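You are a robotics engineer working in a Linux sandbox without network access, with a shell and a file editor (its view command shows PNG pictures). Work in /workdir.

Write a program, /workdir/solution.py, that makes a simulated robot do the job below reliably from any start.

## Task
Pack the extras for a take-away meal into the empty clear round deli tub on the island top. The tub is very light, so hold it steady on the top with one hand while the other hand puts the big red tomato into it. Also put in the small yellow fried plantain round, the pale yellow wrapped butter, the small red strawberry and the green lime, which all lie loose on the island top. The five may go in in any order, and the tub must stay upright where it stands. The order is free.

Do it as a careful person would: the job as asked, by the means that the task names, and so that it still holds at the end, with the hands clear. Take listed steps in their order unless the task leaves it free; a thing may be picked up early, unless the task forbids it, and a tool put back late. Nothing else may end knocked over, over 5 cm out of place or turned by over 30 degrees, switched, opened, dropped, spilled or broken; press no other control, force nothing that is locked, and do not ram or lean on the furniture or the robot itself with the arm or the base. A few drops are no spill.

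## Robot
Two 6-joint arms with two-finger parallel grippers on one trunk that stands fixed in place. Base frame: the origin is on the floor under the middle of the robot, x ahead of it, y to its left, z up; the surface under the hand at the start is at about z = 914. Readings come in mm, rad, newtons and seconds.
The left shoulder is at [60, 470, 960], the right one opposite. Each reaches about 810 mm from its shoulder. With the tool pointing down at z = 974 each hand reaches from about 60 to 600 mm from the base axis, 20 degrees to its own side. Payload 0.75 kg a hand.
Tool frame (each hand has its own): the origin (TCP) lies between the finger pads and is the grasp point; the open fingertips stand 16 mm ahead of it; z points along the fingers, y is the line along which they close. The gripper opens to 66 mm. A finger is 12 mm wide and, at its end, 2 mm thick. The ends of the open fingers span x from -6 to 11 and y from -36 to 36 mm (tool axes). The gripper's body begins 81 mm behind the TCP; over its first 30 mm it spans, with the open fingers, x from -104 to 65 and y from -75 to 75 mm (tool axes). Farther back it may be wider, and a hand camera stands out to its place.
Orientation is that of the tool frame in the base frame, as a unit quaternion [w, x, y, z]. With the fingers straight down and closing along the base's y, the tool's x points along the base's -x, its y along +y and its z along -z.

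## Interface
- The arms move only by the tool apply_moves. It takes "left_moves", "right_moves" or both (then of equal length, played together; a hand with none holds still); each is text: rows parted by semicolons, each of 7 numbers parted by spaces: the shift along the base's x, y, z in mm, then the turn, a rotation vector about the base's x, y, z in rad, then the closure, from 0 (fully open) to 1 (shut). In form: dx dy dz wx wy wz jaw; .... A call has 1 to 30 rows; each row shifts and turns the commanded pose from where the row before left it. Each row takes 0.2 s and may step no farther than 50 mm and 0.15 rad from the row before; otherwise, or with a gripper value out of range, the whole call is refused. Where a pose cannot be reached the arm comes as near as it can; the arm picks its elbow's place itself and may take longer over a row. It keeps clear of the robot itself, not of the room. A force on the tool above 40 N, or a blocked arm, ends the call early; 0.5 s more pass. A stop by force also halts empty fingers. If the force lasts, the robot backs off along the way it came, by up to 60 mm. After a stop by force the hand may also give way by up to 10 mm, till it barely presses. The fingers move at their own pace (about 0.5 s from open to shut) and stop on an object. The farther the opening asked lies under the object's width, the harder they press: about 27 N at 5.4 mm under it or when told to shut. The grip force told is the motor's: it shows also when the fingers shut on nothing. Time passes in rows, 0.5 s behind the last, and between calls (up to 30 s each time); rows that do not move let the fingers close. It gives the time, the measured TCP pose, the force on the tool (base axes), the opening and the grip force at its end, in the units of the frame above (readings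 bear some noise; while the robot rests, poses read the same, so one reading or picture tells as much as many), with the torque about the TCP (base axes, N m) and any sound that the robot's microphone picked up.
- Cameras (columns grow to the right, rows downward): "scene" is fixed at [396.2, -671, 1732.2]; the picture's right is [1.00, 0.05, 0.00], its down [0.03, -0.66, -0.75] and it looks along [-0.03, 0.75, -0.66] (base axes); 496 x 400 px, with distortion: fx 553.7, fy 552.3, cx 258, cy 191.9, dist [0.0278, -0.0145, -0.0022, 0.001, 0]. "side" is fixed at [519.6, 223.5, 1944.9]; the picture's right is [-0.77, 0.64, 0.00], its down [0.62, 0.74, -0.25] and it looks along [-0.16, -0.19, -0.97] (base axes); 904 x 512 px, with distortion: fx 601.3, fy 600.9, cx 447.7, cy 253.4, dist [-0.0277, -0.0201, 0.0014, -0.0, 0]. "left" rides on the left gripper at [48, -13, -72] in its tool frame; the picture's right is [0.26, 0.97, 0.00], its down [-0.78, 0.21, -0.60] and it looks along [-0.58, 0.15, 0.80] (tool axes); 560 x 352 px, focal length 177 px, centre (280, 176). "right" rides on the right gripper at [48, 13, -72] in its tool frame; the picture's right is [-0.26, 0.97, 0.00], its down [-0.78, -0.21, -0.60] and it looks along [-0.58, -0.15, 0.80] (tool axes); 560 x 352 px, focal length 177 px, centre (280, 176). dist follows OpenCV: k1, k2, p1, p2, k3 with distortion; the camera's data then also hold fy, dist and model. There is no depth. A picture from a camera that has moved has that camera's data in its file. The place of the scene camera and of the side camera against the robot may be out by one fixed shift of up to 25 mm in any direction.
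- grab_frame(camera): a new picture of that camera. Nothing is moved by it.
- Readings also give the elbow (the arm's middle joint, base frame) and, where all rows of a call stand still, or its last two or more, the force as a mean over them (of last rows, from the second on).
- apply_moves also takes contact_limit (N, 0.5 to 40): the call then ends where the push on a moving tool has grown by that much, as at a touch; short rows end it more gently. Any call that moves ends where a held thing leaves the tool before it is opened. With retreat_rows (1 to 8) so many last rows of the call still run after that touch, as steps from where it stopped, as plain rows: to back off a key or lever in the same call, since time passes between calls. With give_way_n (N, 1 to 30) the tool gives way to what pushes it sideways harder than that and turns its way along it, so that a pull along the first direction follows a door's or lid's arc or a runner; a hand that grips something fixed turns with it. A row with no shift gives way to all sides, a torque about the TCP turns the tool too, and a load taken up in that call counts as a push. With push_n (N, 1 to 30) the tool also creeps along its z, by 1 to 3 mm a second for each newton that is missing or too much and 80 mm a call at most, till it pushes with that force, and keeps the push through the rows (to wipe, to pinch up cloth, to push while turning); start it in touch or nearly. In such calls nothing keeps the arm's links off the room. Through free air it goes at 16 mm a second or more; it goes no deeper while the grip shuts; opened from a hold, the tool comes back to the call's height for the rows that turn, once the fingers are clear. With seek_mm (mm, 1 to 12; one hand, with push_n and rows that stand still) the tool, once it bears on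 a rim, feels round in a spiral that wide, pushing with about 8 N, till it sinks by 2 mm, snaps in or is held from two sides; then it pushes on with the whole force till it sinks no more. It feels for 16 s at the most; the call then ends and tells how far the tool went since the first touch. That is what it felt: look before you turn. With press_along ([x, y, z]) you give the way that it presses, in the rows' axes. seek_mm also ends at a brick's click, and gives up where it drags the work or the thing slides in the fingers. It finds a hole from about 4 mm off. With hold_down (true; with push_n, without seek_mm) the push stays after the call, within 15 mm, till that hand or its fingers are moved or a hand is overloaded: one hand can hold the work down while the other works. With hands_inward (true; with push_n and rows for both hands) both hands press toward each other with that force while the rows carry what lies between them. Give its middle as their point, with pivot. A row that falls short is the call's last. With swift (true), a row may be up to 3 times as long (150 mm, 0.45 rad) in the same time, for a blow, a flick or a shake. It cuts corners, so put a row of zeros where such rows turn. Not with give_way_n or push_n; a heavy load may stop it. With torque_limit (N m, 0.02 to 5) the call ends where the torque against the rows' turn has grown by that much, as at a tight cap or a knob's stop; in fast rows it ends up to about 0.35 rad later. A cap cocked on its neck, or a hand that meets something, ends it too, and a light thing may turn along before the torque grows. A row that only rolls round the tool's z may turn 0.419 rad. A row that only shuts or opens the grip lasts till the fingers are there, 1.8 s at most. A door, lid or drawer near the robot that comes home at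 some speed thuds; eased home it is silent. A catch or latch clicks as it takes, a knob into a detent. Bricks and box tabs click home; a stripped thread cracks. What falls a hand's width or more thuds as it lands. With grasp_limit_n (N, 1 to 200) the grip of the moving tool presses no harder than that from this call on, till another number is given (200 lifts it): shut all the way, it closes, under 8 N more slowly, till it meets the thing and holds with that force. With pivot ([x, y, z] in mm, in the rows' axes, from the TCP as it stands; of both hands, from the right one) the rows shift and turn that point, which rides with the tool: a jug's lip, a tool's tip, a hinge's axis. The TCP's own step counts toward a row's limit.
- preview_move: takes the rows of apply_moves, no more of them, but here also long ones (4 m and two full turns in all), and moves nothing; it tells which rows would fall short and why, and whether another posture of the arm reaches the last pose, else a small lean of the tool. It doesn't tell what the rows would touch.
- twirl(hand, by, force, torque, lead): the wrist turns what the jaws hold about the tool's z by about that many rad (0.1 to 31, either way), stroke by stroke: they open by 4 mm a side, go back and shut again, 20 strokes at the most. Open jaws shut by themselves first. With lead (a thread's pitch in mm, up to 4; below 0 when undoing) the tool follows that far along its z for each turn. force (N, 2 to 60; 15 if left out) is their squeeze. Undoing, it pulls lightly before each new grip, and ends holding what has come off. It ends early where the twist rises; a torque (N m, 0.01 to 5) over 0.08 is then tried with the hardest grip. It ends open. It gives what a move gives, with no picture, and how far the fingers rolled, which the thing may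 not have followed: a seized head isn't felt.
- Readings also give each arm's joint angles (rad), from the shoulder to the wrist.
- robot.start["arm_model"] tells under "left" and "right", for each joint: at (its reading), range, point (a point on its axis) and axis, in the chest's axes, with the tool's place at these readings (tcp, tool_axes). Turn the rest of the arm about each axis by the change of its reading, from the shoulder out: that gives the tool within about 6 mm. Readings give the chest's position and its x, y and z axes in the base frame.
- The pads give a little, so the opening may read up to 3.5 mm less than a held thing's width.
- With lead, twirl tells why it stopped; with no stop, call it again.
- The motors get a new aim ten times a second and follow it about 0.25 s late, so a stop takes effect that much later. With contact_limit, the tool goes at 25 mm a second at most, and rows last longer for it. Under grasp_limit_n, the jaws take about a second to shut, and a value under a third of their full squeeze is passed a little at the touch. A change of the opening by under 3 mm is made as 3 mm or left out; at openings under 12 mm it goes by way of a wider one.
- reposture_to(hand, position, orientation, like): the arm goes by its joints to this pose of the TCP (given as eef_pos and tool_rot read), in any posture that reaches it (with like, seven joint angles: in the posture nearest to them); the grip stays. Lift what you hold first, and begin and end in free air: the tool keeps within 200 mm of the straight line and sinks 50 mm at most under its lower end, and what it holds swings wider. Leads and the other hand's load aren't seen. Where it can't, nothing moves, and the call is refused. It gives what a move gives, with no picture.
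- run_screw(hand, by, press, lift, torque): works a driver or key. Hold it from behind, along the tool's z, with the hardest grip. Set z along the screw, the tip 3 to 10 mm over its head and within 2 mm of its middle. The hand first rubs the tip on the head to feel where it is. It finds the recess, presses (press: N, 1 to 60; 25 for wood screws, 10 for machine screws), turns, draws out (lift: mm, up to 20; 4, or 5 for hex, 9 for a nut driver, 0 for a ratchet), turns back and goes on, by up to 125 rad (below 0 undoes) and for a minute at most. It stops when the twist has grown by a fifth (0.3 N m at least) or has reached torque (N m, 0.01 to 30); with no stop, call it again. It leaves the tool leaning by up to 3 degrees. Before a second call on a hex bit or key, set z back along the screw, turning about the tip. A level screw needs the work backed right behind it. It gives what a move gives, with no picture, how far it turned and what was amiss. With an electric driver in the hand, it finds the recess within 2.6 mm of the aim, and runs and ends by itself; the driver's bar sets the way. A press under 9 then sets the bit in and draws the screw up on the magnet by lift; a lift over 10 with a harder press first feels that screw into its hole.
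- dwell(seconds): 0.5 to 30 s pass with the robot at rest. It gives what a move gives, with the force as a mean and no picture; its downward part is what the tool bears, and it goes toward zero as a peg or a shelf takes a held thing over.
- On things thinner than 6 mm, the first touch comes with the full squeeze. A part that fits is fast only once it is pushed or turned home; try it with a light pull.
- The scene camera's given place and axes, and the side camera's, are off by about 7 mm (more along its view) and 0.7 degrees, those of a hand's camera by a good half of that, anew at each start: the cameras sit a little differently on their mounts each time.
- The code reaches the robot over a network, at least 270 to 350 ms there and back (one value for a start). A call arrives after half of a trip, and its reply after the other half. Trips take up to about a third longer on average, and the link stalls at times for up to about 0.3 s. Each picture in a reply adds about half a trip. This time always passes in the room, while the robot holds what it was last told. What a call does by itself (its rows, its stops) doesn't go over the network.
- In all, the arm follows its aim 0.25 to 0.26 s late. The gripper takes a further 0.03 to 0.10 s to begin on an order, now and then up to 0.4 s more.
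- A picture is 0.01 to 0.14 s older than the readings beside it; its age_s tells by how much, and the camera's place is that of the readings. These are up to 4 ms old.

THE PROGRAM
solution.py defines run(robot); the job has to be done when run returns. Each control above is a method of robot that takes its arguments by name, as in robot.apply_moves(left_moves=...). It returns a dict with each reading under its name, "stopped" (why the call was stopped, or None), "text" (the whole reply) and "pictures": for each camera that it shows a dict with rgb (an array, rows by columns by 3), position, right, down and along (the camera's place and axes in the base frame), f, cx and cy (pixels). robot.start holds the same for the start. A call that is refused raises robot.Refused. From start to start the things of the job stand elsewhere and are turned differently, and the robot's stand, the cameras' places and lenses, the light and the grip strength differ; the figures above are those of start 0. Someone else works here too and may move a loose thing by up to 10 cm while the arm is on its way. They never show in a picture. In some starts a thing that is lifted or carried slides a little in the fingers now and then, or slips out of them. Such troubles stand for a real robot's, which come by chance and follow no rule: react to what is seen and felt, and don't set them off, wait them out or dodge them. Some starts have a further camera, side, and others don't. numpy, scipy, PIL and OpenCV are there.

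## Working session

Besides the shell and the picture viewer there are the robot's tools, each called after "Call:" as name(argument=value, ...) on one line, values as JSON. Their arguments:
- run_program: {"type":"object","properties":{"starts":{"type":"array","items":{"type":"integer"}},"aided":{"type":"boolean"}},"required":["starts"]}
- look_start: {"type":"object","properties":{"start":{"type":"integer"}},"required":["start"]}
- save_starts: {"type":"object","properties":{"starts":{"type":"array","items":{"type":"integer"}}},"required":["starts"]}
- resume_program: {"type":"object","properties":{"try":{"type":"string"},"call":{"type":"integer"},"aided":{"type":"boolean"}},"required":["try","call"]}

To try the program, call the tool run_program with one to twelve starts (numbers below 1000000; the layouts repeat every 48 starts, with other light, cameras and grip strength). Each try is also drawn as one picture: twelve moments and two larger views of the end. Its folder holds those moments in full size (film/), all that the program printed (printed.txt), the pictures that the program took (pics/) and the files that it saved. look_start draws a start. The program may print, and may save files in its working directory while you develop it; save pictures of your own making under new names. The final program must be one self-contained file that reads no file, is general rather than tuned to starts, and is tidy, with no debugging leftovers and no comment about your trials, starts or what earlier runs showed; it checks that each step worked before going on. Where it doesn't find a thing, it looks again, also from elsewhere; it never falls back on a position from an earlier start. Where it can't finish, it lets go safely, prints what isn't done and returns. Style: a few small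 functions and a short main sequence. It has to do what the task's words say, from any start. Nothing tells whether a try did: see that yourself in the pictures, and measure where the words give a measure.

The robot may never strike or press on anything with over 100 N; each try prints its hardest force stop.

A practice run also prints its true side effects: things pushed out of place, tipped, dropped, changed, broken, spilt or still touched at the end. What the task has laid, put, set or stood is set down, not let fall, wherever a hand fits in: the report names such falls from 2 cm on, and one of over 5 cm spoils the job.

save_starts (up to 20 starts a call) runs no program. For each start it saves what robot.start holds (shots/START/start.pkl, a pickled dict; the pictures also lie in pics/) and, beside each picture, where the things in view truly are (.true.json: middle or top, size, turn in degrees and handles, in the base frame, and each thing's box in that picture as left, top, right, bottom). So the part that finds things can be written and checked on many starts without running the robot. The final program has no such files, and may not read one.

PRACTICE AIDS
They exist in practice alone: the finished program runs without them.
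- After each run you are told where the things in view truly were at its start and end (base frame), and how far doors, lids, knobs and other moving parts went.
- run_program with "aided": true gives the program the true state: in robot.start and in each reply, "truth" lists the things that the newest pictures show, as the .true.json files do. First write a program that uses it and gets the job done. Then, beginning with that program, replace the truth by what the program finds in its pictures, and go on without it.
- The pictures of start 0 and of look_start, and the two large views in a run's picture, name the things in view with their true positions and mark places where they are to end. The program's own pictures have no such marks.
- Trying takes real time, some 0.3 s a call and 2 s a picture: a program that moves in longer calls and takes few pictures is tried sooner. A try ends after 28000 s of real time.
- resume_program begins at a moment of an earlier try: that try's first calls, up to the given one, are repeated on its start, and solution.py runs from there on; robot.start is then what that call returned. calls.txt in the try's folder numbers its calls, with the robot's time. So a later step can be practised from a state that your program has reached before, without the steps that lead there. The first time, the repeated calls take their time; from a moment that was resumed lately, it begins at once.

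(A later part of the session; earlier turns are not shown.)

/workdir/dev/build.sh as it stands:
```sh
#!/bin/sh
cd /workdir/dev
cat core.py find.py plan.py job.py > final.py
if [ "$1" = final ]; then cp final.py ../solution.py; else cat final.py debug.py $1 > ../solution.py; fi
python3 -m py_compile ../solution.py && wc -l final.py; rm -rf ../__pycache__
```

```bash
cd /workdir; cat dev/plan.py; cat dev/job.py; cat dev/debug.py; cat build.sh
```

```text
# ---------------------------------------------------------------- planning

BODY = np.array([[[-30, -75, -98], [30, 75, -68]], [[-30, -30, -240], [30, 30, -98]],
                 [[-104, -30, -131], [-30, 30, -90]], [[30, -35, -88], [65, 35, -62]]])   # boxes in tool axes
FINGER = np.array([[[-9, 0, 1], [11, 9, 16]], [[-16, 0, -18], [16, 17, 1]], [[-27, 0, -68], [28, 25, -18]]])
TIPS = np.array([[x, y, 16] for x in (-4, 7) for y in (-35, 35)])


def edges(box):
    lines = [np.linspace(low, high, 2 + (high - low) // 8) for low, high in box.T]
    points = np.stack(np.meshgrid(*lines), -1).reshape(-1, 3)
    return points[((points == box[0]) | (points == box[1])).sum(1) > 1]


def hand_points(width):
    """Points along the edges of the hand at this opening, in tool axes."""
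    back = np.arange(0, 85, 4)
    fingers = [np.c_[x, side * (width / 2 + y), 16 - back] for side in (-1, 1) for y in (0 * back, 2 + 0.45 * back)
               for x in (np.maximum(-4 - 0.35 * back, -27), 0 * back, np.minimum(7 + 0.34 * back, 28))]
    return np.vstack(fingers + [edges(box) for box in BODY])


def skin(food, frame):
    """Points all over a food that lies at this frame."""
    up = np.linspace(-1, 1, 160)
    around = 2.4 * np.arange(160)
    return placed(frame, np.c_[np.c_[np.cos(around), np.sin(around)] * np.sqrt(1 - up ** 2)[:, None], up] * food.half)


def relief(tub, foods):
    """For each map cell, the height of what stands there."""
    x, y = np.ogrid[MAP_X:MAP_X + MAP_ROWS, MAP_Y:MAP_Y + MAP_COLS]
    radii = [FOOT_RADIUS - WALL, RIM_RADIUS - WALL, RIM_RADIUS + 2, RIM_RADIUS + 2.1]
    heights = np.interp(np.hypot(x - tub[0], y - tub[1]), radii, [FLOOR, RIM, RIM, TOP])
    for food in foods:
        form = food.frame[:3, :3] / food.half ** 2 @ food.frame[:3, :3].T
        dx, dy = x - food.frame[0, 3], y - food.frame[1, 3]
        slant = form[2, 0] * dx + form[2, 1] * dy
        bulge = slant ** 2 - form[2, 2] * (form[0, 0] * dx ** 2 + 2 * form[0, 1] * dx * dy + form[1, 1] * dy ** 2 - 1)
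        heights = np.maximum(heights, (bulge > 0) * (food.frame[2, 3] + (np.sqrt(np.abs(bulge)) - slant) / form[2, 2]))
    return np.float32(heights)


def widened(heights, margin):
    return cv2.dilate(heights, cv2.getStructuringElement(cv2.MORPH_ELLIPSE, (2 * margin + 1, 2 * margin + 1)))


def sunk(frames, points, heights):
    """For each pose, how deep the points that ride with it lie under the relief."""
    x, y, z = np.moveaxis(placed(frames, points), -1, 0)
    return (heights[np.int32(x - MAP_X + 0.5).clip(0, MAP_ROWS - 1), np.int32(y - MAP_Y + 0.5).clip(0, MAP_COLS - 1)] - z).max(-1)


def crowding(frames, points, holds, width):
    """How deep the points at these poses, or on their way down to them, reach into the room of the holding hand."""
    finger = FINGER + [0, width / 2, 0] + [[-3], [3]]
    boxes = np.vstack([BODY + [[-14], [14]], finger, finger[:, ::-1] * [1, -1, 1]])
    x, y, z = np.concatenate([placed(np.float32(np.linalg.inv(holds) @ raised(frames, height)), np.float32(points[start::3]))
                              for start, height in enumerate((0, 25, 60))], axis=1).T.copy()
    inside = [np.minimum(np.minimum(half[0] - np.abs(x - middle[0]), half[1] - np.abs(y - middle[1])), half[2] - np.abs(z - middle[2])).max(0)
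              for middle, half in zip(np.float32(boxes.mean(1)), np.float32(np.ptp(boxes, axis=1) / 2))]
    return np.maximum(inside, 0).sum(0)


def awkwardness(arm, frames, rise):
    """The cost of poses from which the hand has to rise so far."""
    yaw = np.abs(np.arctan2(-frames[:, 0, 1], frames[:, 1, 1]))
    return (5 * (arm.strain(frames) + arm.strain(raised(frames, rise))) + 200 * np.maximum(yaw - 2.7, 0)
            + 0.7 * yaw + 12 * (1 + frames[:, 2, 2]))


def near(frame, low, high):
    """Bounds narrowed to about the lean and yaw of a pose, if one is given."""
    if frame is None:
        return low, high
    angles = tool_angles(frame[:3, :3])
    return np.r_[angles - [0.1, 0.1, 0.3], low[3:]], np.r_[angles + [0.1, 0.1, 0.3], high[3:]]


def plan_grasp(arm, food, heights, like=None):
    """A pose with the food just behind the fingertips, and its cost."""
    points, heights = hand_points(66), widened(heights, 7)

    def frames(values):
        axes = tool_axes(values)
        tool = pose(food.frame[:3, 3] - axes @ food.in_hand, axes)
        return raised(tool, np.maximum(TOP + 5 - placed(tool, TIPS)[..., 2].min(-1), 0))

    def cost(values):
        tool = frames(values)
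        width = 2 * np.linalg.norm(tool[:, :3, 1] @ food.frame[:3, :3] * food.half, axis=1)
        return (awkwardness(arm, tool, 25) + 5 * np.maximum(sunk(tool, points, heights), 0)
                + 2 * (width - 2 * food.half[0]) * (food.half[1] > 1.1 * food.half[0]) + 30 * np.abs(tool[:, 2, 1]))

    values, least = search(cost, *near(like, [-0.3, -1, -2.7], [1, 1, 2.7]))
    return frames(values), least


class Lowering:
    """Rates the ways of lowering a held food into the tub; the lower it is let go, the better."""

    LOW, HIGH = [-0.6, -1, -2.7, -1, -1], [1, 1, 2.7, 1, 1]   # leans, yaw and the place in the tub

    def __init__(self, arm, food, grip, tub, heights):
        self.arm, self.food, self.grip, self.tub = arm, food, grip, tub
        self.load, self.hand = skin(food, grip), hand_points(2 * np.linalg.norm(grip[1, :3] * food.half) + 5)
        self.heights, self.wide = heights, widened(heights, 2)

    def frames(self, values):
        """Poses as low as they go, and the gaps that are then left under the food."""
        axes = tool_axes(values[:, :3])
        place = values[:, 3:5] / np.maximum(np.hypot(*values.T[3:5]), 1)[:, None] * (RIM_RADIUS - 2 - self.food.half[0])
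        tool = pose(np.c_[self.tub + place, np.zeros(len(values))] - axes @ self.grip[:3, 3], axes)
        resting = sunk(tool, self.load, self.heights)
        height = np.maximum(resting + 2, sunk(tool, self.hand, self.wide) + 1)
        return raised(tool, height), height - resting

    def cost(self, values, hold=None):
        tool, gap = self.frames(values)
        cost = (tool @ self.grip)[:, 2, 3] - FLOOR - 0.25 * gap + awkwardness(self.arm, tool, 25)
        cost += 8 * np.abs(np.hypot(*values.T[3:5]) - 0.9)
        if hold:
            cost += 5 * crowding(tool, np.vstack([self.hand, self.load]), *hold)
        return cost

    def best(self, hold=None, like=None):
        """The pose at which to let go, the gap under the food, and the cost."""
        values, least = search(lambda values: self.cost(values, hold), *near(like, self.LOW, self.HIGH))
        tool, gap = self.frames(values[None])
        return tool[0], gap[0], least


def pinches(tub, values):
    """Poses that pinch the tub's wall, by bearing, lean along the wall, and side of the camera."""
    bearing, lean, flip = values.T
    outward = np.c_[np.cos(bearing), np.sin(bearing), 0 * bearing]
    along, up = np.cross(UP, outward), 0.99 * UP + 0.14 * outward
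    ahead = np.sin(lean)[:, None] * along - np.cos(lean)[:, None] * up
    closing = np.cross(along, up) * np.where(flip > 0, -1, 1)[:, None] * np.where(lean > 0, -1, 1)[:, None]
    tip = np.r_[tub, RIM] + (RIM_RADIUS - 1.5) * outward - (3 + 7 * np.cos(lean) ** 2)[:, None] * up + 12 * np.sin(lean)[:, None] * along
    return pose(tip - 16 * ahead, np.stack([np.cross(closing, ahead), closing, ahead], -1))


def presses(tub, values):
    """Poses that lay the open fingers on the rim, by bearing and lean."""
    bearing, lean = values.T
    axes = tool_axes(np.c_[lean * np.cos(bearing), lean * np.sin(bearing), bearing])
    touch = np.r_[tub, RIM] - 41 * np.c_[np.cos(bearing), np.sin(bearing), 0 * bearing]
    return pose(touch - axes @ [10, 0, 5], axes)


def plan_hold(holder, lowering):
    """A hold on the tub that leaves the other hand room: its pose and opening, and the cost of both hands."""
    body, heights, plans = np.vstack([edges(box) for box in BODY]), widened(lowering.heights, 6), []
    for poses, width, low, high, extra in ((pinches, 4, [-np.pi, -1.1, -1], [np.pi, 1.1, 0.5], 0), (presses, 66, [-1.6, 1.15], [1.6, 1.35], 25)):
        def cost(values):
            holds = poses(lowering.tub, values[:, 5:])
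            return (lowering.cost(values, (holds, width)) + 5 * np.maximum(sunk(holds, body, heights) + 4, 0)
                    + 5 * holder.strain(holds) + 200 * np.maximum(np.abs(np.arctan2(-holds[:, 0, 1], holds[:, 1, 1])) - 2.7, 0))

        values, least = search(cost, lowering.LOW + low, lowering.HIGH + high)
        plans.append(((poses(lowering.tub, values[None, 5:])[0], width), least + extra))
    return min(plans, key=lambda plan: plan[1])


def plan_handover(arm, partner, heights, bare):
    """A pose that sets the held food down on free top where the other hand reaches it."""
    room = cv2.distanceTransform(np.uint8((bare > 0) & (heights <= TOP)), cv2.DIST_L2, 5)
    points, load, heights = hand_points(66), skin(arm.load, arm.grip), np.maximum(widened(heights, 10), TOP)

    def frames(values):
        tool = pose(np.c_[values[:, :2], 0 * values[:, 0]], turn(values[:, 2:] * UP) @ arm.pose[:3, :3])
        return raised(tool, TOP + 2 - placed(tool, load)[..., 2].min(1))

    def cost(values):
        tool = frames(values)
        return (awkwardness(arm, tool, 25) + 5 * np.maximum(sunk(tool, points, heights), 0)
                + 0.5 * np.maximum(70 - room[tuple(np.int32(values[:, :2] - [MAP_X, MAP_Y]).T)], 0)
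                + 0.15 * np.maximum(np.linalg.norm(values[:, :2] - partner.shoulder[:2], axis=1) - 560, 0))

    return frames(search(cost, [280, -250, -1.5], [600, 250, 1.5])[0][None])[0]


# ---------------------------------------------------------------- the job

class Job:
    """What is known of the top, and the steps of packing."""

    def __init__(self, robot):
        self.robot = robot
        self.arms = [Arm(robot, "left"), Arm(robot, "right")]
        self.foods = menu()
        self.tub = self.top = self.scene_pose = None
        self.holder = None   # the arm that is at the tub to steady it

    def other(self, arm):
        return self.arms[arm is self.arms[0]]

    def heights(self, without=None):
        loads = [without] + [arm.load for arm in self.arms]
        return relief(self.tub, [food for food in self.foods if food.frame is not None and food not in loads])

    # looking

    def scene(self):
        view = View(self.robot.grab_frame(camera="scene")["pictures"]["scene"])
        view.pose = self.scene_pose
        return view

    def look(self, arm):
        view = arm.snap()
        if self.top.place(view, 50):
            arm.trust(view)
        return view

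    def tour(self, top, shift=0):
        """Pictures from above the top by both hands, each with its matches and its place as read."""
        shots = []
        for arm in self.arms:
            for x, y, z, lean in ((270, 120, 1120, 0.15), (420, 160, 1110, 0.4), (290, 340, 1120, 0.15)):
                arm.move(pose([x + shift, (y - shift) * arm.outward, z], tool_axes([lean, -0.1 * arm.outward, -0.2 * arm.outward])))
                view = arm.snap()
                matches = top.place(view)
                if matches:
                    arm.trust(view)
                    shots.append((view, matches, (arm.read @ arm.mount)[:3, 3]))
            self.park(arm)
        if len(shots) < 2:
            raise Setback("the cameras do not show the island top")
        return zip(*shots)

    def survey(self):
        """Map the top, and find the tub and the foods."""
        scene, rough = View(self.robot.start["pictures"]["scene"]), TopMap()
        rough.add(scene)
        views, matches, places = self.tour(rough)
        adjust(scene, views, matches, places)
        self.scene_pose, self.top = scene.pose, TopMap()
        for view in (scene, *views):
            self.top.add(view)
        self.top.bare = rough.bare
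        for arm in self.arms:
            arm.error[:3, 3] = 0
        self.find_all([scene, *views])

    def look_again(self, shift):
        views, _, _ = self.tour(self.top, shift)
        self.find_all([self.scene(), *views])

    def find_all(self, views):
        self.find_tub(views)
        for food in self.foods:
            if not food.packed:
                food.find(views, self.tub)

    def find_tub(self, views):
        """Follow the tub; gives how far it has moved."""
        evidence = sum(tub_evidence(view, self.top) for view in views)
        packed = [food for food in self.foods if food.packed]
        if self.tub is not None:
            x, y = np.ogrid[MAP_X:MAP_X + MAP_ROWS, MAP_Y:MAP_Y + MAP_COLS]
            far = 25 if any(food.agreement(food.frame, views) > 0.4 for food in packed) else 130
            doubt = np.interp(np.hypot(x - self.tub[0], y - self.tub[1]), [0, 4, 12, far, far + 5], [0, 1, 4, 4, 50])
            evidence = evidence - doubt * np.sqrt(len(views))
        before, self.tub = self.tub, np.unravel_index(evidence.argmax(), evidence.shape) + np.array([MAP_X, MAP_Y], float)
        shift = self.tub - (self.tub if before is None else before)
        for food in packed:
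            food.frame[:2, 3] += shift
        return np.linalg.norm(shift)

    def follow(self, food, views):
        """Find a loose food again; gives how far it has moved."""
        before = food.frame
        food.find(views, self.tub)
        if food.frame is None or food.packed:
            raise Setback(f"the {food.name} is not where it was")
        return np.linalg.norm(food.frame[:3, 3] - before[:3, 3])

    # moving

    def clear(self, arm, frames):
        """The height of the TCP from which the open hand and its load clear all things at these poses."""
        points = np.vstack([hand_points(66)] + ([skin(arm.load, arm.grip)] if arm.load else []))
        return (frames[..., 2, 3] + sunk(frames, points, np.maximum(widened(self.heights(), 15), TALLEST))).max() + 12

    def travel(self, arm, target):
        """Go clear of all things to this pose, or to above it."""
        level = self.clear(arm, np.array([arm.pose, *arm.path(target, 15)]))
        arm.rise(level - arm.pose[2, 3])
        arm.move(raised(target, max(level - target[2, 3], 0)))

    def park(self, arm):
        place = pose([290, 420 * arm.outward, 1130], tool_axes([0.3, 0, 0]))
        if np.linalg.norm(arm.pose[:3, 3] - place[:3, 3]) > 25:
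            arm.rise(1080 - arm.pose[2, 3])
            arm.move(place, 45)

    def let_go(self, arm, gap=6):
        """Open a little, rise and open fully. Fingers that jam against the tub's wall first go higher."""
        width = min(arm.width + gap, 66)
        for _ in range(3):
            arm.open_to(width)
            if arm.width > width - 1.5:
                break
            arm.open_to(0)
            arm.rise(8, pace=4, fine=True)
        if arm.load:
            arm.load.frame, arm.load = arm.pose @ arm.grip, None
        arm.rise(25, pace=10, fine=True)
        arm.rise(self.clear(arm, arm.pose) - arm.pose[2, 3])
        arm.open_to(66)

    # steps

    def pick(self, arm, food):
        self.park(self.other(arm))
        for _ in range(4):
            grasp, cost = plan_grasp(arm, food, self.heights(food))
            if cost > HOPELESS:
                raise Setback(f"the {food.name} is out of reach")
            self.travel(arm, raised(grasp, 60))
            if self.follow(food, [self.look(arm), self.scene()]) < 12:
                break
        else:
            raise Setback(f"the {food.name} does not lie still")
        arm.lower(plan_grasp(arm, food, self.heights(food), grasp)[0])
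        arm.open_to(0)
        arm.load, arm.grip = food, np.linalg.inv(arm.pose) @ food.frame
        arm.grip[1, 3] = 0
        self.check_grip(arm)
        arm.rise(25, pace=12, fine=True)
        self.check_grip(arm)

    @staticmethod
    def holds(arm):
        return arm.load is not None and 0.6 < arm.width / (2 * arm.load.half[0]) < 1.35

    def check_grip(self, arm):
        if not self.holds(arm):
            raise Setback(f"the {arm.load.name} is not in the hand")

    def set_down(self, arm):
        place = plan_handover(arm, self.other(arm), self.heights(), self.top.bare)
        self.travel(arm, place)
        self.look(arm)
        self.check_grip(arm)
        arm.lower(place)
        self.let_go(arm)

    def lowering(self, arm, food):
        grip = arm.grip if arm.load else pose(food.in_hand, tool_axes([0, 0, np.pi / 2]))
        return Lowering(arm, food, grip, self.tub, self.heights(food))

    def hold_tub(self, holder, arm):
        """Take hold of the tub, out of the other hand's way; gives the hold, or None if it is out of reach."""
        self.travel(arm, pose([self.tub[0] - 80, self.tub[1] + 230 * arm.outward, 1000], tool_axes([0.15, -0.15 * arm.outward, 0])))
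        self.check_grip(arm)
        for _ in range(3):
            before, (hold, width), cost = self.tub, *plan_hold(holder, self.lowering(arm, arm.load))
            if cost > HOPELESS + 100:
                print("Not done: the other hand does not reach the tub to steady it.")
                return None
            self.holder = holder
            holder.open_to(max(width, 30))
            self.travel(holder, raised(hold, 45))
            if self.find_tub([self.look(holder), self.scene()]) < 10:
                break
        hold[:2, 3] += self.tub - before
        if width < 66:
            holder.lower(hold)
            holder.open_to(0)
            if not 1.5 < holder.width < 12:
                raise Setback("the fingers missed the tub's wall")
        else:
            holder.lower(raised(hold, 3))
            holder.send([np.zeros(6)] * 10, push_n=2, press_along=[0, 0, -1], hold_down=True)
        return holder.pose, width

    def release_tub(self):
        if self.holder:
            self.park(self.other(self.holder))
            self.let_go(self.holder, 18)
            self.holder = None

    def put_in(self, arm, hold=None):
        food = arm.load
        for _ in range(3):
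            release, _, _ = self.lowering(arm, food).best(hold)
            self.travel(arm, release)
            view = self.look(arm)
            if hold or self.find_tub([view, self.scene()]) < 10:
                break
        self.check_grip(arm)
        release, gap, _ = self.lowering(arm, food).best(hold, release)
        arm.lower(release)
        self.check_grip(arm)
        self.let_go(arm)
        food.frame[2, 3] -= gap

    def check_packed(self, arm, food):
        axes = arm.within_reach(pose([*self.tub, 1080], tool_axes([0.2, -0.15 * arm.outward, -0.5 * arm.outward])))[:3, :3]
        self.travel(arm, pose(np.r_[self.tub, RIM] - axes @ (arm.mount[:3, 3] + [-25, 0, 160]), axes))
        views = [self.look(arm), self.scene()]
        self.find_tub(views)
        for upper in self.foods:
            if upper is food or upper.packed and upper.frame[2, 3] > RIM - 22:
                upper.find(views, self.tub)
        if not food.packed:
            raise Setback(f"the {food.name} is not seen in the tub")

    def pack(self, food):
        """Put one food in, with the hand that gets it lowest; the other hand brings it over if need be."""
        if food.frame is None:
            raise Setback(f"the {food.name} is not in sight")
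        reaches = {arm: plan_grasp(arm, food, self.heights(food))[1] < HOPELESS for arm in self.arms}
        arm = min(self.arms, key=lambda arm: self.lowering(arm, food).best()[2] + 8 * (not reaches[arm]))
        partner = self.other(arm)
        if not reaches[arm]:
            self.pick(partner, food)
            self.set_down(partner)
        self.pick(arm, food)
        hold = self.hold_tub(partner, arm) if food.name == "tomato" else None
        self.put_in(arm, hold)
        self.release_tub()
        self.check_packed(partner if hold else arm, food)

    def free_hands(self):
        """Let go of the tub, set down what is held, and bring both hands clear."""
        for arm in self.arms:
            if self.holds(arm):
                arm.rise(self.clear(arm, arm.pose) - arm.pose[2, 3])
            elif arm is not self.holder and (arm.jaw or arm.pose[2, 3] < 1080):
                self.let_go(arm, 6 if arm.width > 12 else 20)
        self.release_tub()
        for arm in sorted(self.arms, key=self.holds):
            if arm.load:
                self.set_down(arm)
            self.park(arm)

    def next_food(self):
        """The first food that is still to be packed; one that gives trouble waits for the others."""
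        waiting = [food for food in self.foods if not food.packed and food.setbacks < 5]
        return min(waiting, key=lambda food: food.setbacks // 3, default=None)


def attempt(step, *arguments):
    """Whether the step worked."""
    try:
        step(*arguments)
        return True
    except Setback as setback:
        print("Setback:", setback)
        return False


def run(robot):
    job = Job(robot)
    if any(attempt(job.survey) for _ in range(2)):
        for food in iter(job.next_food, None):
            if not attempt(job.pack, food):
                food.setbacks += 1
                any(attempt(job.free_hands) for _ in range(3))
                attempt(job.look_again, 15 * food.setbacks)
        attempt(job.free_hands)
    for food in job.foods:
        if not food.packed:
            print(f"Not done: the {food.name} is not in the tub.")


# ================================================================ development only
import pickle as _pickle, time as _time, traceback as _tb, functools as _ft
np.set_printoptions(precision=1, suppress=True, linewidth=220)
_CALLS = []
_T, _LOG, _S = {}, [], dict(calls=0, t=0, job=None)


class _Robot:
    def __init__(s, robot):
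        s._r = robot; s.start = robot.start; s.Refused = robot.Refused; s._note(robot.start)

    def _note(s, reply):
        for t in reply.get("truth") or []:
            for key in ("deli tub", "tomato", "strawberry", "butter", "lime", "plantain"):
                if key in t["name"]: _T[key] = t
        _S["t"] = reply.get("time_s", _S["t"])

    def __getattr__(s, name):
        def call(**k):
            _S["calls"] += 1
            reply = getattr(s._r, name)(**k); s._note(reply)
            _CALLS.append((name, k, {a: b for a, b in reply.items() if a not in ("pictures", "truth")}, dict(_T)))
            if name == "grab_frame" and k["camera"] != "scene" and _S["job"]:
                arm = [a for a in _S["job"].arms if a.side == k["camera"]][0]
                _S["creep"] = np.array(reply["pictures"][arm.side]["position"]) - (arm.read @ _S.setdefault("m" + arm.side, _S["m0"][arm.side]))[:3, 3]
            if reply.get("stopped"): _say("STOPPED", reply["stopped"])
            for line in reply.get("text", "").split("\n"):
                if any(w in line.lower() for w in ("short", "sound", "thud", "heard", "itself")): _say("TEXT", line[:200])
            return reply
        return call


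_OUT = open("log.txt", "w")
_print = print


def _say(*a): _print("[%3d %3.0fs]" % (_S["calls"], _S["t"]), *a, flush=True, file=_OUT)


def print(*a):
    _say("PRINT", *a); _print("[%d]" % _S["calls"], *[str(x)[-400:] for x in a])


def _state(job):
    tub = np.array(_T["deli tub"]["centre"][:2]) if _T else None
    if job.tub is None: return
    out = "tub %s" % job.tub + ("" if tub is None else " err %s tilt %s" % (job.tub - tub, _T["deli tub"]["tilt"]))
    for f in job.foods:
        if f.frame is None: out += " | %s None" % f.name[:4]; continue
        out += " | %s " % f.name[:4]
        if f.packed: out += "IN%s" % np.round(f.frame[:3, 3] - [*job.tub, TOP])
        if f.name in _T:
            c = np.array(_T[f.name]["centre"])
            out += ("true%s" % (c - [*tub, TOP])) if f.packed else "e%s" % np.round(f.frame[:3, 3] - c)
        elif not f.packed: out += "%s" % np.round(f.frame[:3, 3])
    _say(out)


def _wrap(cls, name, before=None, after=None):
    plain = getattr(cls, name)

    @_ft.wraps(plain)
    def call(*a, **k):
        if before: before(*a, **k)
        result = plain(*a, **k)
        if after: after(result, *a, **k)
        return result
    setattr(cls, name, call)


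def _names(a): return [getattr(x, "side", None) or getattr(x, "name", "") for x in a]


def _keep(view, tag):
    job = _S["job"]
    _LOG.append(dict(tag=tag, call=_S["calls"], rgb=cv2.imencode(".png", view.rgb)[1], lens=view.lens, view=view, truth=dict(_T),
                     hands=[(a.pose, a.width, a.load and a.load.name, a.grip, a.mount) for a in job.arms] if job else None,
                     foods={f.name: (None if f.frame is None else f.frame.copy(), f.packed) for f in job.foods} if job else None,
                     tub=job and job.tub))


def _settle():
    for entry in _LOG:
        if "view" in entry: entry["pose"] = entry.pop("view").pose


_wrap(Job, "__init__", after=lambda r, job, robot: _S.update(job=job, m0={a.side: np.linalg.inv(a.read) @ View(robot.start["pictures"][a.side]).pose for a in job.arms}))
for _n in ("pack", "pick", "set_down", "hold_tub", "put_in", "check_packed", "free_hands", "look_again"):
    if hasattr(Job, _n): _wrap(Job, _n, before=lambda job, *a, n=_n, **k: (_settle(), _say("==" if n in ("pack", "free_hands") else "--", n, *_names(a))))
for _n in ("find_all", "check_packed"):
    _wrap(Job, _n, after=lambda r, job, *a: _state(job))
_wrap(Job, "scene", after=lambda v, job: _keep(v, "scene"))
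_wrap(Arm, "snap", after=lambda v, arm: _keep(v, arm.side))
_wrap(Job, "survey", before=lambda job: _keep(View(job.robot.start["pictures"]["scene"]), "first"),
      after=lambda r, job: _S.update(top=(np.float16(job.top.grey), np.float16(job.top.weight), job.top.bare, job.scene_pose)))
_wrap(TopMap, "place", after=lambda r, top, view, *a: None if r else _say("NOT PLACED"))
_wrap(Arm, "trust", before=lambda arm, view: _S.update(e=arm.error),
      after=lambda r, arm, view: _say("   look", arm.side, "jump", arm.error[:3, 3] - _S["e"][:3, 3], np.degrees(turn_of(_S["e"][:3, :3].T @ arm.error[:3, :3]))))
_wrap(Arm, "lower", after=lambda r, arm, target: _say("   lowered", arm.side, target[:3, 3] - [*_S["job"].tub, TOP], "ang", np.degrees(tool_angles(target[:3, :3])).round(), "err", arm.pose[:3, 3] - target[:3, 3], np.degrees(turn_of(arm.pose[:3, :3] @ target[:3, :3].T)), "F %.0f" % np.linalg.norm(_CALLS[-1][2][arm.side + "_contact_force"]),
      *(["load", (arm.pose @ arm.grip)[:3, 3] - [*_S["job"].tub, TOP], "true", np.array(_T[arm.load.name]["centre"]) - [*_T["deli tub"]["centre"][:2], TOP] if _T else ""] if arm.load else [])))
_wrap(Arm, "open_to", after=lambda r, arm, w: w < 66 and _say("   jaw", arm.side, "%.1f" % w, "->", arm.width, _CALLS[-1][2][arm.side + "_grasp_force"]))
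_wrap(Job, "follow", after=lambda r, job, f, views: _say("   follow", f.name, "moved %.1f agree %.2f" % (r, f.agreement(f.frame, views)), f.frame[:3, 3] - (_T[f.name]["centre"] if _T else 0)))
_wrap(Job, "find_tub", after=lambda r, job, views: _say("   tub moved %.1f" % r, job.tub - (_T["deli tub"]["centre"][:2] if _T else 0), "tilt", _T and (_T["deli tub"]["tilt"], _T["deli tub"]["yaw"], _T["deli tub"]["centre"]),
      ["%.1f/%.1f" % (e[tuple(np.int32(job.tub - [MAP_X, MAP_Y]))], e.max()) for e in _S.pop("ev")]))
_plain_evidence = tub_evidence


def tub_evidence(*a):
    e = _plain_evidence(*a); _S.setdefault("ev", []).append(e); return e


_plain_run = run


def run(robot):
    t0 = _time.time()
    try:
        _plain_run(_Robot(robot))
    except Exception:
        print(_tb.format_exc())
    _settle()
    _say("end; cpu %.0f real %.0f" % (_time.process_time(), _time.time() - t0))
    _pickle.dump((_LOG, _S.get("top")), open("log.pkl", "wb"))
    _pickle.dump((robot.start, _CALLS), open("calls.pkl", "wb"))

_wrap(Arm, "move", after=lambda r, arm, t, pace=30, fine=False: pace <= 20 and _S.get("fine") and _say("     moved err", arm.pose[:3, 3] - t[:3, 3], "slack", arm.slack))
_S["fine"] = Truecat: build.sh: No such file or directory
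```

```bash
cd /workdir; cat dev/build.sh; cat dev/d5.py; ls runs/015_start0; cat runs/015_start0/log.txt | cut -c1-260 | head -220
```

```text
#!/bin/sh
cd /workdir/dev
cat core.py find.py plan.py job.py > final.py
if [ "$1" = final ]; then cp final.py ../solution.py; else cat final.py debug.py $1 > ../solution.py; fi
python3 -m py_compile ../solution.py && wc -l final.py; rm -rf ../__pycache__
import pickle,sys,numpy as np
for run in sys.argv[1:]:
    start,C=pickle.load(open(f'/workdir/runs/{run}/calls.pkl','rb'))
    last={}
    print(run)
    for i,(name,k,rep,T) in enumerate(C):
        tub=np.array(T['deli tub']['centre'])
        for n,t in T.items():
            c=np.array(t['centre'])-([0,0,0] if n=='deli tub' else [tub[0],tub[1],914])
            if n!='deli tub' and (np.hypot(*c[:2])>50): continue
            key=(tuple(t['centre']),t['yaw'],t['tilt'])
            if n not in last or np.abs(np.subtract(key[0],last[n][0])).max()>1 or abs(key[1]-last[n][1])>3 or abs(key[2]-last[n][2])>3:
                print('  %3d %-10s'%(i+1,n),c,'yaw',t['yaw'],'tilt',t['tilt'],t['foot_top_z']); last[n]=key
calls.pkl
calls.txt
film
film.png
log.pkl
log.txt
pics
printed.txt
solution.py
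[  2   2s]    look left jump [-7.5 15.3  6. ] [-2.9  0.2  2.8]
[  4   5s]    look left jump [ 2.5  0.2 -1. ] [0.5 0.6 0.4]
[  6   9s]    look left jump [-5.   7.   1.2] [ 0.2  0.8 -0.3]
[  9  15s]    look right jump [-14.7   8.3   7.2] [-1.3 -0.1 -4. ]
[ 11  18s]    look right jump [ 5.3 -3.  -1.4] [ 0.1 -0.3  0.5]
[ 13  22s]    look right jump [-3.8 -3.8  0.6] [-0.1 -0.4 -0.3]
[ 14  24s]    tub moved 0.0 [-3.  2.] tilt (0, 136.0, [529.0, 170.0, 953.0]) ['9.4/9.8', '5.1/5.1', '4.3/5.2', '3.4/4.3', '0.0/4.9', '5.2/7.1', '0.0/4.0']
[ 14  24s] tub [526. 172.] err [-3.  2.] tilt 0 | stra e[ 1. -0. -2.] | toma e[-5. -3. -0.] | butt e[-4.  1. -5.] | lime e[2. 1. 1.] | plan e[-3. -0. -0.]
[ 14  24s] == pack strawberry
[ 14  24s] -- pick left strawberry
[ 16  36s]    look left jump [ 4.4  1.3 -6.6] [ 0.6 -0.3  0.6]
[ 17  36s]    follow strawberry moved 0.8 agree 0.90 [ 0.5  0.7 -2. ]
[ 18  39s]      moved err [ 0.3  1.6 -2.2] slack [ 1.   1.   1.  -1.   0.7  1. ]
[ 19  40s]      moved err [ 0.4 -1.1  1.4] slack [ 1.  0.  1. -1. -1.  1.]
[ 20  42s]      moved err [1.  0.1 0.3] slack [ 1.  0.  1. -1. -1.  1.]
[ 20  42s]    lowered left [-121.2 -314.6   21.3] ang [ 27. -36. -53.] err [1.  0.1 0.3] [-0.7 -0.5  0.3] F 21
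[ 21  46s]    jaw left 0.0 -> 24.8 4.6
[ 22  48s]      moved err [-0.9 -1.7  5.6] slack [ 1.  0. -1.  1.  1. -1.]
[ 22  48s] -- put_in left 
[ 25  53s]    look left jump [-6.   3.7  4.5] [-1.1 -0.6 -1.1]
[ 26  53s]    tub moved 1.0 [-3.  1.] tilt (0, 136.0, [529.0, 170.0, 953.0]) ['3.8/4.2', '6.7/7.3']
[ 27  57s]      moved err [-1.1  1.9 -2.9] slack [-0.5  1.   1.   1.  -1.  -1. ]
[ 28  59s]      moved err [ 0.2 -2.   2.7] slack [ 0.5  0.   1.  -0.6 -1.   1. ]
[ 29  60s]      moved err [-1.2 -1.8 -3.5] slack [-0.7  0.   1.   0.  -1.   1. ]
[ 29  60s]    lowered left [15.6  1.1 37.6] ang [12.  1. -6.] err [-1.2 -1.8 -3.5] [ 0.3  0.2 -0.2] F 20 load [13.8 -0.2 25.3] true [17. -2. 27.]
[ 30  62s]    jaw left 30.8 -> 30.6 0.0
[ 31  63s]      moved err [1.  0.  4.7] slack [-0.7  0.  -1.   0.6  1.  -1. ]
[ 33  66s] -- check_packed left strawberry
[ 35  68s]    look left jump [-0.6 -1.4 -1.8] [1.1 1.3 0.2]
[ 36  68s]    tub moved 1.0 [-4.  2.] tilt (0, 135.0, [530.0, 168.0, 953.0]) ['8.8/8.8', '6.6/8.0']
[ 36  68s] tub [526. 170.] err [-4.  2.] tilt 0 | stra IN[ 5.  3. 14.]true[ 4.  3. 17.] | toma e[-5. -3. -0.] | butt e[-4.  1. -5.] | lime e[2. 1. 1.] | plan e[-3. -0. -0.]
[ 36  68s] == pack tomato
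[ 36  68s] -- pick left tomato
[ 38  74s]    look left jump [-1.3 -0.2  2.3] [-0.8 -0.7 -0. ]
[ 39  74s]    follow tomato moved 1.3 agree 0.91 [-4.  -2.1  0.5]
[ 40  77s]      moved err [ 0.7  1.4 -0.4] slack [-1.  1.  1.  1. -1. -1.]
[ 41  79s]      moved err [-0.6 -1.6  0.2] slack [ 1.   0.   1.  -1.  -1.  -0.1]
[ 42  80s]      moved err [-0.4 -1.  -0. ] slack [-1.  0.  1.  1. -1. -1.]
[ 42  80s]    lowered left [-144.5  169.9   37.5] ang [-0. -0.  0.] err [-0.4 -1.  -0. ] [-0.2  0.1  0.1] F 11
[ 43  82s]    jaw left 0.0 -> 54.4 3.4
[ 44  83s]      moved err [-0.9  0.6 -0.9] slack [-1.   0.  -1.   0.6  1.   0.1]
[ 44  83s] -- hold_tub right left
[ 49  94s]    look right jump [ 0.9 -1.6  3.3] [ 1.6 -0.9  0.6]
[ 50  94s]    tub moved 1.4 [-3.  1.] tilt (0, 135.0, [530.0, 168.0, 953.0]) ['3.0/4.0', '5.5/6.9']
[ 51  97s]      moved err [-0.1  0.9 -5.7] slack [-1.  1.  1.  1.  1. -1.]
[ 52  99s]      moved err [ 2.7 -1.6  4.7] slack [-0.1  0.   1.   1.  -1.  -1. ]
[ 53 100s]      moved err [-1.1 -0.2  3. ] slack [ 1.  0.  1.  1. -1. -1.]
[ 54 102s]      moved err [-0.2 -1.3 -0.3] slack [ 1.  0.  1. -1. -1.  1.]
[ 54 102s]    lowered right [-19.4 -37.2  92.1] ang [32. 61. 62.] err [-0.2 -1.3 -0.3] [ 3.3 -3.1 -2.5] F 8
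[ 55 104s] -- put_in left 
[ 58 109s]    look left jump [ 1.9  0.5 -1.9] [-0.1 -2.8 -0.1]
[ 59 112s]      moved err [ 0.2  1.3 -1.9] slack [-1.  1.  1.  1.  1.  1.]
[ 60 114s]      moved err [ 1.5 -1.   0.6] slack [-0.9  0.   1.   1.  -1.  -1. ]
[ 61 115s]      moved err [-0.1 -0.2  0.1] slack [-0.6  0.   1.   0.3 -1.  -1. ]
[ 61 115s]    lowered left [ 1.  -8.6 66.4] ang [  3. -12.  55.] err [-0.1 -0.2  0.1] [ 0.1  0.6 -0.2] F 21 load [  0.8 -12.2  54.8] true [ -3. -12.  54.]
[ 62 116s]    jaw left 60.4 -> 60.5 0.0
[ 63 118s]      moved err [-0.1  0.6  2.6] slack [-0.6  0.  -1.  -0.3  1.   1. ]
[ 69 127s]      moved err [ -1.3  -1.  -21.9] slack [-1.  0. -1. -1.  1.  1.]
[ 71 129s] -- check_packed right tomato
[ 74 134s] NOT PLACED
[ 75 134s]    tub moved 2.2 [-2. -1.] tilt (0, 135.0, [530.0, 168.0, 953.0]) ['0.0/3.2', '7.1/7.4']
[ 75 134s] tub [528. 167.] err [-2. -1.] tilt 0 | stra IN[ 5.  3. 14.]true[14. 25. 19.] | toma IN[ -4. -16.  41.]true[ -2. -12.  34.] | butt e[-5.  1. -5.] | lime e[2. 1. 1.] | plan e[-3. -0. -0.]
[ 75 134s] == pack butter
[ 75 134s] -- pick left butter
[ 79 147s]    look left jump [ 2.7 -0.2 -0.8] [ 2.2 -1.2  0. ]
[ 80 147s]    follow butter moved 5.0 agree 0.91 [-1.4 -2.  -3.4]
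[ 81 150s]      moved err [ 1.2  0.4 -4.6] slack [-1.  1.  1.  1. -1. -1.]
[ 82 152s]      moved err [ 0.5  1.1 -4.4] slack [-1.  0.  1.  1. -1. -1.]
[ 83 153s]      moved err [-0.8 -0.2  1.8] slack [-0.5  0.   1.   1.  -1.  -1. ]
[ 83 153s]    lowered left [ -72.2 -131.1   34.8] ang [ -1. -18.  88.] err [-0.8 -0.2  1.8] [ 0.2  0.5 -0.6] F 25
[ 84 155s]    jaw left 0.0 -> 47.3 2.9
[ 85 157s]      moved err [0.2 0.9 9. ] slack [-0.5  0.  -1.  -0.6  1.   1. ]
[ 85 157s] -- put_in left 
[ 86 159s] STOPPED stopped in row 3 (left hand): the held thing left the tool; the commanded pose is now the measured one
[ 86 159s] PRINT Setback: stopped in row 3 (left hand): the held thing left the tool; the commanded pose is now the measured one
[ 86 159s] == free_hands
[ 87 161s]    jaw left 26.7 -> 26.5 0.1
[ 88 162s]      moved err [ 0.3 -0.5 11.9] slack [-0.3  0.  -1.   0.1  1.   1. ]
[ 92 170s] -- look_again 
[ 94 173s]    look left jump [ 1.8 -0.8  2.3] [-2.3  2.9 -0.3]
[ 96 177s]    look left jump [-2.3  0.9 -1.5] [0.1 0.8 0.4]
[ 98 181s]    look left jump [-2.9 -0.7  1.1] [ 0.4  0.5 -0.3]
[101 187s]    look right jump [-2.4  4.9 -3.2] [-1.6  1.8 -1.4]
[103 190s]    look right jump [ 2.1 -0.9 -0.6] [ 0.1 -0.7  0.6]
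[105 194s]    look right jump [ 0.1 -0.   0.3] [-0.1  0.  -0.4]
[107 197s]    tub moved 2.8 [-4.  1.] tilt (0, 135.0, [530.0, 168.0, 953.0]) ['6.3/9.5', '3.1/5.9', '7.5/7.5', '1.5/4.1', '0.0/5.9', '1.9/4.4', '0.0/4.8']
[107 197s] tub [526. 169.] err [-4.  1.] tilt 0 | stra IN[ 5.  3. 14.]true[14. 25. 19.] | toma IN[ -4. -16.  41.]true[ -2. -12.  34.] | butt e[-11.  -3.   6.] | lime e[1. 1. 0.] | plan e[-3. -2. -1.]
[107 197s] == pack butter
[107 197s] -- pick left butter
[109 205s]    look left jump [ 3.7  1.5 -0.1] [ 1.5 -4.3 -0.3]
[110 205s]    follow butter moved 12.6 agree 0.84 [ -1.1 -11.3   7.9]
[112 211s]    look left jump [0.8 0.1 0. ] [-2.   2.7  0.5]
[113 211s]    follow butter moved 4.5 agree 0.87 [-4.2 -8.2  7.6]
[114 214s]      moved err [-0.5 -1.2  1.5] slack [-1.  1.  1.  1. -1. -1.]
[115 216s]      moved err [2.4 1.  0.7] slack [-1.   0.   1.  -0.6 -1.   1. ]
[116 217s]      moved err [-0.3 -0.1 -2.4] slack [-0.6  0.   1.   1.  -1.   1. ]
[116 217s]    lowered left [-105.9 -123.2   35.7] ang [ 8. -1. -7.] err [-0.3 -0.1 -2.4] [-0.3  0.5 -0. ] F 20
[117 219s]    jaw left 0.0 -> 61.5 5.6
[118 221s] STOPPED stopped in row 3 (left hand): the held thing left the tool; the commanded pose is now the measured one
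[118 221s] PRINT Setback: stopped in row 3 (left hand): the held thing left the tool; the commanded pose is now the measured one
[118 221s] == free_hands
[119 223s] STOPPED stopped in row 2 (left hand): the held thing left the tool; the commanded pose is now the measured one
[119 223s] PRINT Setback: stopped in row 2 (left hand): the held thing left the tool; the commanded pose is now the measured one
[119 223s] == free_hands
[120 225s]    jaw left 24.4 -> 24.5 0.1
[121 226s]      moved err [-0.5  0.4 13.8] slack [ 0.2  0.  -1.  -0.5  1.  -1. ]
[124 232s] -- look_again 
[126 235s]    look left jump [ 0.5 -1.8  0.2] [ 0.   0.2 -0.4]
[128 238s]    look left jump [-1.4  0.9 -0.8] [0.1 0.8 0.4]
[130 242s]    look left jump [-3.6 -0.3  0.5] [ 0.3  0.6 -0.2]
[133 248s]    look right jump [-3.  -0.2 -0.2] [ 0.   0.6 -0. ]
[135 252s]    look right jump [ 2.7  0.6 -0.4] [ 0.  -0.6  0.2]
[137 256s]    look right jump [ 0.  -0.5  0.8] [-0.1 -0.  -0.2]
[139 258s]    tub moved 0.0 [-4.  1.] tilt (0, 135.0, [530.0, 168.0, 953.0]) ['6.1/9.2', '2.6/5.1', '9.7/9.7', '2.5/4.4', '0.0/5.0', '1.9/5.1', '0.0/4.0']
[139 258s] tub [526. 169.] err [-4.  1.] tilt 0 | stra IN[ 5.  3. 14.]true[14. 25. 19.] | toma IN[ -4. -16.  41.]true[ -2. -12.  34.] | butt e[-7. -5.  6.] | lime e[1. 1. 0.] | plan e[-3. -2. -1.]
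[139 258s] == pack butter
[139 258s] -- pick left butter
[141 267s]    look left jump [ 3.3  0.3 -1.3] [2.2 0.9 0.1]
[142 267s]    follow butter moved 7.6 agree 0.79 [ -2.3 -10.8   6.8]
[143 271s]      moved err [ 1.  -1.6  1.3] slack [ 1.   1.  -0.8 -1.  -1.   1. ]
[144 272s]      moved err [-0.9  0.1 -2. ] slack [ 1.  0.  1. -1. -1.  1.]
[145 274s]      moved err [-0.6 -1.   6.8] slack [ 0.1  0.   1.   0.6 -1.  -1. ]
[146 275s]      moved err [ 0.7  0.9 -2.6] slack [ 0.1  0.   1.  -1.  -1.   1. ]
[146 275s]    lowered left [-101.1 -131.2   34.9] ang [  3.  -6. -63.] err [ 0.7  0.9 -2.6] [-0.1 -0.3  0.4] F 20
[147 276s]    jaw left 0.0 -> 64.6 4.1
[148 278s] STOPPED stopped in row 3 (left hand): the held thing left the tool; the commanded pose is now the measured one
[148 278s] PRINT Setback: stopped in row 3 (left hand): the held thing left the tool; the commanded pose is now the measured one
[148 278s] == free_hands
[149 280s] -- set_down left
[151 284s]    look left jump [2.4 0.8 1.6] [-2.7 -2.7 -0.3]
[151 284s] PRINT Setback: the butter is not in the hand
[151 284s] == free_hands
[152 286s]    jaw left 20.0 -> 20.1 0.0
[153 288s]      moved err [ 1.3 -1.1  2.8] slack [ 1.  0. -1. -1.  1. -1.]
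[157 294s] -- look_again 
[159 298s]    look left jump [-1.  -1.6 -0.3] [ 0.2  0.7 -0.1]
[161 301s]    look left jump [-1.5  0.9 -0.5] [0.2 0.5 0.5]
[163 305s]    look left jump [-3.  -0.7  0.6] [ 0.2  0.8 -0.2]
[166 311s]    look right jump [-2.3  0.4 -0.2] [ 0.1  0.5 -0.1]
[168 315s]    look right jump [ 1.8 -0.4 -0.7] [-0.1 -0.5  0.2]
[170 318s]    look right jump [0.4 0.1 0.6] [ 0.  -0.1 -0.1]
[172 321s]    tub moved 1.4 [-3.  0.] tilt (0, 135.0, [530.0, 168.0, 953.0]) ['7.0/9.0', '3.7/4.6', '8.4/10.6', '0.3/4.6', '0.0/4.5', '5.0/5.4', '0.0/4.1']
[172 321s] tub [527. 168.] err [-3.  0.] tilt 0 | stra IN[ 5.  3. 14.]true[14. 25. 19.] | toma IN[ -4. -16.  41.]true[ -2. -12.  34.] | butt e[ -2. -14.   6.] | lime e[2. 2. 0.] | plan e[-3. -1. -0.]
[172 321s] == pack lime
[172 321s] -- pick right lime
[174 330s]    look right jump [ 0.3  1.2 -0.6] [-0.2  0.2  0.1]
[175 330s]    follow lime moved 0.9 agree 0.86 [2.5 1.3 0.8]
[176 333s]      moved err [1.4 0.6 0.7] slack [ 1.  1. -1. -1.  1.  1.]
[177 335s]      moved err [-0.5  2.3  3.9] slack [ 0.3  0.   1.   1.  -1.   1. ]
[178 336s]      moved err [ 2.1 -2.4 -0.5] slack [-0.6  0.   1.  -0.2 -1.   1. ]
[179 337s]      moved err [-0.3 -1.6  1.2] slack [ 1.   0.   0.5 -1.   0.1  1. ]
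[179 337s]    lowered right [ -15.1 -306.7   27.9] ang [8. 0. 0.] err [-0.3 -1.6  1.2] [-0.6  0.5 -0. ] F 22
[180 340s]    jaw right 0.0 -> 43.2 3.4
[181 341s]      moved err [1.1 1.  1.7] slack [ 1.   0.  -1.  -0.9  1.  -1. ]
[181 341s] -- set_down right
[184 345s]    look right jump [-3.2 -0.9 -0.1] [ 0.4  0.8 -0.1]
[185 348s]      moved err [-1.8 -1.2 -5.5] slack [ 1.   0.3  1.  -1.  -1.   1. ]
[186 349s]      moved err [-0.5  1.5  3.9] slack [ 0.5  0.   1.  -1.  -1.  -0.3]
[187 350s]      moved err [ 1.1 -2.2 -2.1] slack [-0.1  0.   1.  -1.  -1.   1. ]
[187 350s]    lowered right [-184.5 -186.    32.3] ang [ 8. -1. -1.] err [ 1.1 -2.2 -2.1] [-0.4  0.3  0.2] F 17 load [-182.  -188.4   20. ] true [-185. -188.   19.]
[188 352s]    jaw right 49.2 -> 49.3 0.0
[189 353s]      moved err [1.2 1.1 5.7] slack [-0.1  0.  -1.  -0.6  1.  -1. ]
[191 356s] -- pick left lime
[195 365s]    look left jump [ 6.   0.5 -0.3] [-0.3 -2.   0.1]
[196 365s]    follow lime moved 2.6 agree 0.91 [ 1.  -0.4  0.9]
[197 368s]      moved err [ 0.2 -0.7 -0.9] slack [ 1.   1.  -0.1  1.   1.   1. ]
[198 369s]      moved err [-0.  -0.6 -0.8] slack [ 0.9  0.   1.   0.6 -1.   1. ]
[199 371s]      moved err [-0.7 -0.9  0.4] slack [ 0.5  0.   1.   1.  -1.   1. ]
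[199 371s]    lowered left [-181.2 -188.4   28. ] ang [12. -0. -2.] err [-0.7 -0.9  0.4] [0.3 0.3 0.1] F 22
[200 374s]    jaw left 0.0 -> 42.5 4.6
[201 375s]      moved err [ 2.  -0.5 14.4] slack [ 0.5  0.  -1.   1.   1.  -1. ]
[201 375s] -- put_in left 
[204 380s]    look left jump [-4.9  0.6  1.4] [ 0.4 -1.2 -0.3]
[205 380s]    tub moved 2.0 [-3. -2.] tilt (0, 135.0, [530.0, 168.0, 953.0]) ['0.7/3.1', '8.1/8.7']
[206 384s]      moved err [-1.7  1.1 -4. ] slack [-1.  -1.   1.   0.3 -1.   1. ]
[207 385s]      moved err [0.3 0.4 2. ] slack [-0.8  0.   1.  -1.  -1.   1. ]
[208 386s]      moved err [ 0.8  0.5 -0.7] slack [-0.6  0.   1.  -1.  -1.   1. ]
[208 386s]    lowered left [18.3 18.8 71.6] ang [18.  9. 55.] err [ 0.8  0.5 -0.7] [-0.4 -0.5 -0. ] F 26 load [20.3 19.9 67.2] true [15. 19. 66.]
[209 388s]    jaw left 48.8 -> 48.6 0.1
[210 389s]      moved err [-0.4  0.3  2.2] slack [-0.6  0.  -1.   0.3  1.  -1. ]
[212 392s] -- check_packed left lime
[214 396s]    look left jump [-1.2 -1.1 -2.4] [0.8 3.6 0.5]
[215 396s]    tub moved 5.1 [-2.  0.] tilt (0, 143.0, [534.0, 167.0, 953.0]) ['10.3/10.5', '11.5/12.7']
[215 396s] tub [532. 167.] err [-2.  0.] tilt 0 | stra IN[ 5.  3. 14.]true[10. 28. 19.] | toma IN[ -4. -16.  41.]true[-11. -10.  30.] | butt e[ -2. -14.   6.] | lime IN[15. 20. 54.]true[15. 18. 53.] | plan e[-3. -1. -0.]
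[215 396s] == pack plantain
[215 396s] -- pick left plantain
[217 402s]    look left jump [1.3 1.  2.2] [-1.1 -1.6 -0.3]
[218 402s]    follow plantain moved 1.9 agree 0.90 [-1.7 -0.6  0.5]
[219 405s]      moved err [-1.7 -1.   1.4] slack [-1.  1.  1.  1. -1. -1.]
[220 407s]      moved err [ 0.2  1.  -0.2] slack [-1.  0.  1.  1. -1. -1.]
[221 408s]      moved err [ 0.5  0.7 -0.8] slack [-0.1  0.   1.   0.8 -1.  -0.2]
[221 408s]    lowered left [-140.1   22.4   23.5] ang [-0. -0.  0.] err [ 0.5  0.7 -0.8] [-0.5 -0.3  0.1] F 13
[222 411s]    jaw left 0.0 -> 35.7 2.9
[223 412s]      moved err [ 0.3 -1.1  1.3] slack [-0.2  0.  -1.   0.4  1.   1. ]
[223 412s] -- put_in left 
[224 415s] STOPPED stopped in row 3 (left hand): the held thing left the tool; the commanded pose is now the measured one
[224 415s] PRINT Setback: stopped in row 3 (left hand): the held thing left the tool; the commanded pose is now the measured one
[224 415s] == free_hands
[225 416s]    jaw left 26.1 -> 26.2 0.0
[226 418s]      moved err [ 0.8 -1.   5.3] slack [-0.  0. -1.  0.  1.  1.]
[229 423s] -- look_again 
[231 426s]    look left jump [ 3.8 -1.5 -0.9] [-0.  -0.2  0.1]
[233 429s]    look left jump [-1.4  1.3 -1. ] [0.1 0.5 0.3]
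[235 433s]    look left jump [-4.  -0.7  0.8] [ 0.4  0.9 -0.2]
[238 439s]    look right jump [1.4 0.6 0.2] [-0.  -0.2 -0.1]
[240 443s]    look right jump [ 1.2 -0.6 -0.1] [-0.3 -0.7  0.3]
[242 447s]    look right jump [ 0.7 -0.   1. ] [-0.  -0.  -0.2]
[244 449s]    tub moved 0.0 [-2.  0.] tilt (0, 143.0, [534.0, 167.0, 953.0]) ['12.6/14.0', '4.6/5.4', '4.4/8.0', '1.2/5.6', '0.0/5.6', '4.2/5.0', '0.0/4.4']
[244 449s] tub [532. 167.] err [-2.  0.] tilt 0 | stra IN[ 5.  3. 14.]true[10. 28. 19.] | toma IN[ -4. -16.  41.]true[-11. -10.  30.] | butt e[-8. -9.  6.] | lime IN[15. 20. 54.]true[15. 18. 53.] | plan e[-2. -1. -1.]
[244 449s] == pack plantain
[244 449s] -- pick left plantain
[246 457s]    look left jump [ 3.  -0.1  0.9] [-0.5 -1.   0.2]
[247 457s]    follow plantain moved 2.1 agree 0.91 [-1.5  0.1  0.8]
[248 460s]      moved err [ 2.9  1.5 -2. ] slack [-1.  1.  1.  1. -1. -1.]
[249 461s]      moved err [-1.3 -0.1 -2.5] slack [ 0.8  0.   1.   1.  -1.   1. ]
[250 463s]      moved err [-0.6 -1.   1.1] slack [ 0.7  0.   1.  -0.3 -1.  -0.7]
[250 463s]    lowered left [-141.9   27.1   23.8] ang [-0. -0.  0.] err [-0.6 -1.   1.1] [ 0.8  0.4 -0.2] F 13
[251 466s]    jaw left 0.0 -> 35.4 3.7
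[252 467s]      moved err [ 1.5 -1.6  2.8] slack [ 0.7  0.  -1.  -0.5  1.   0.2]
[252 467s] -- put_in left 
```

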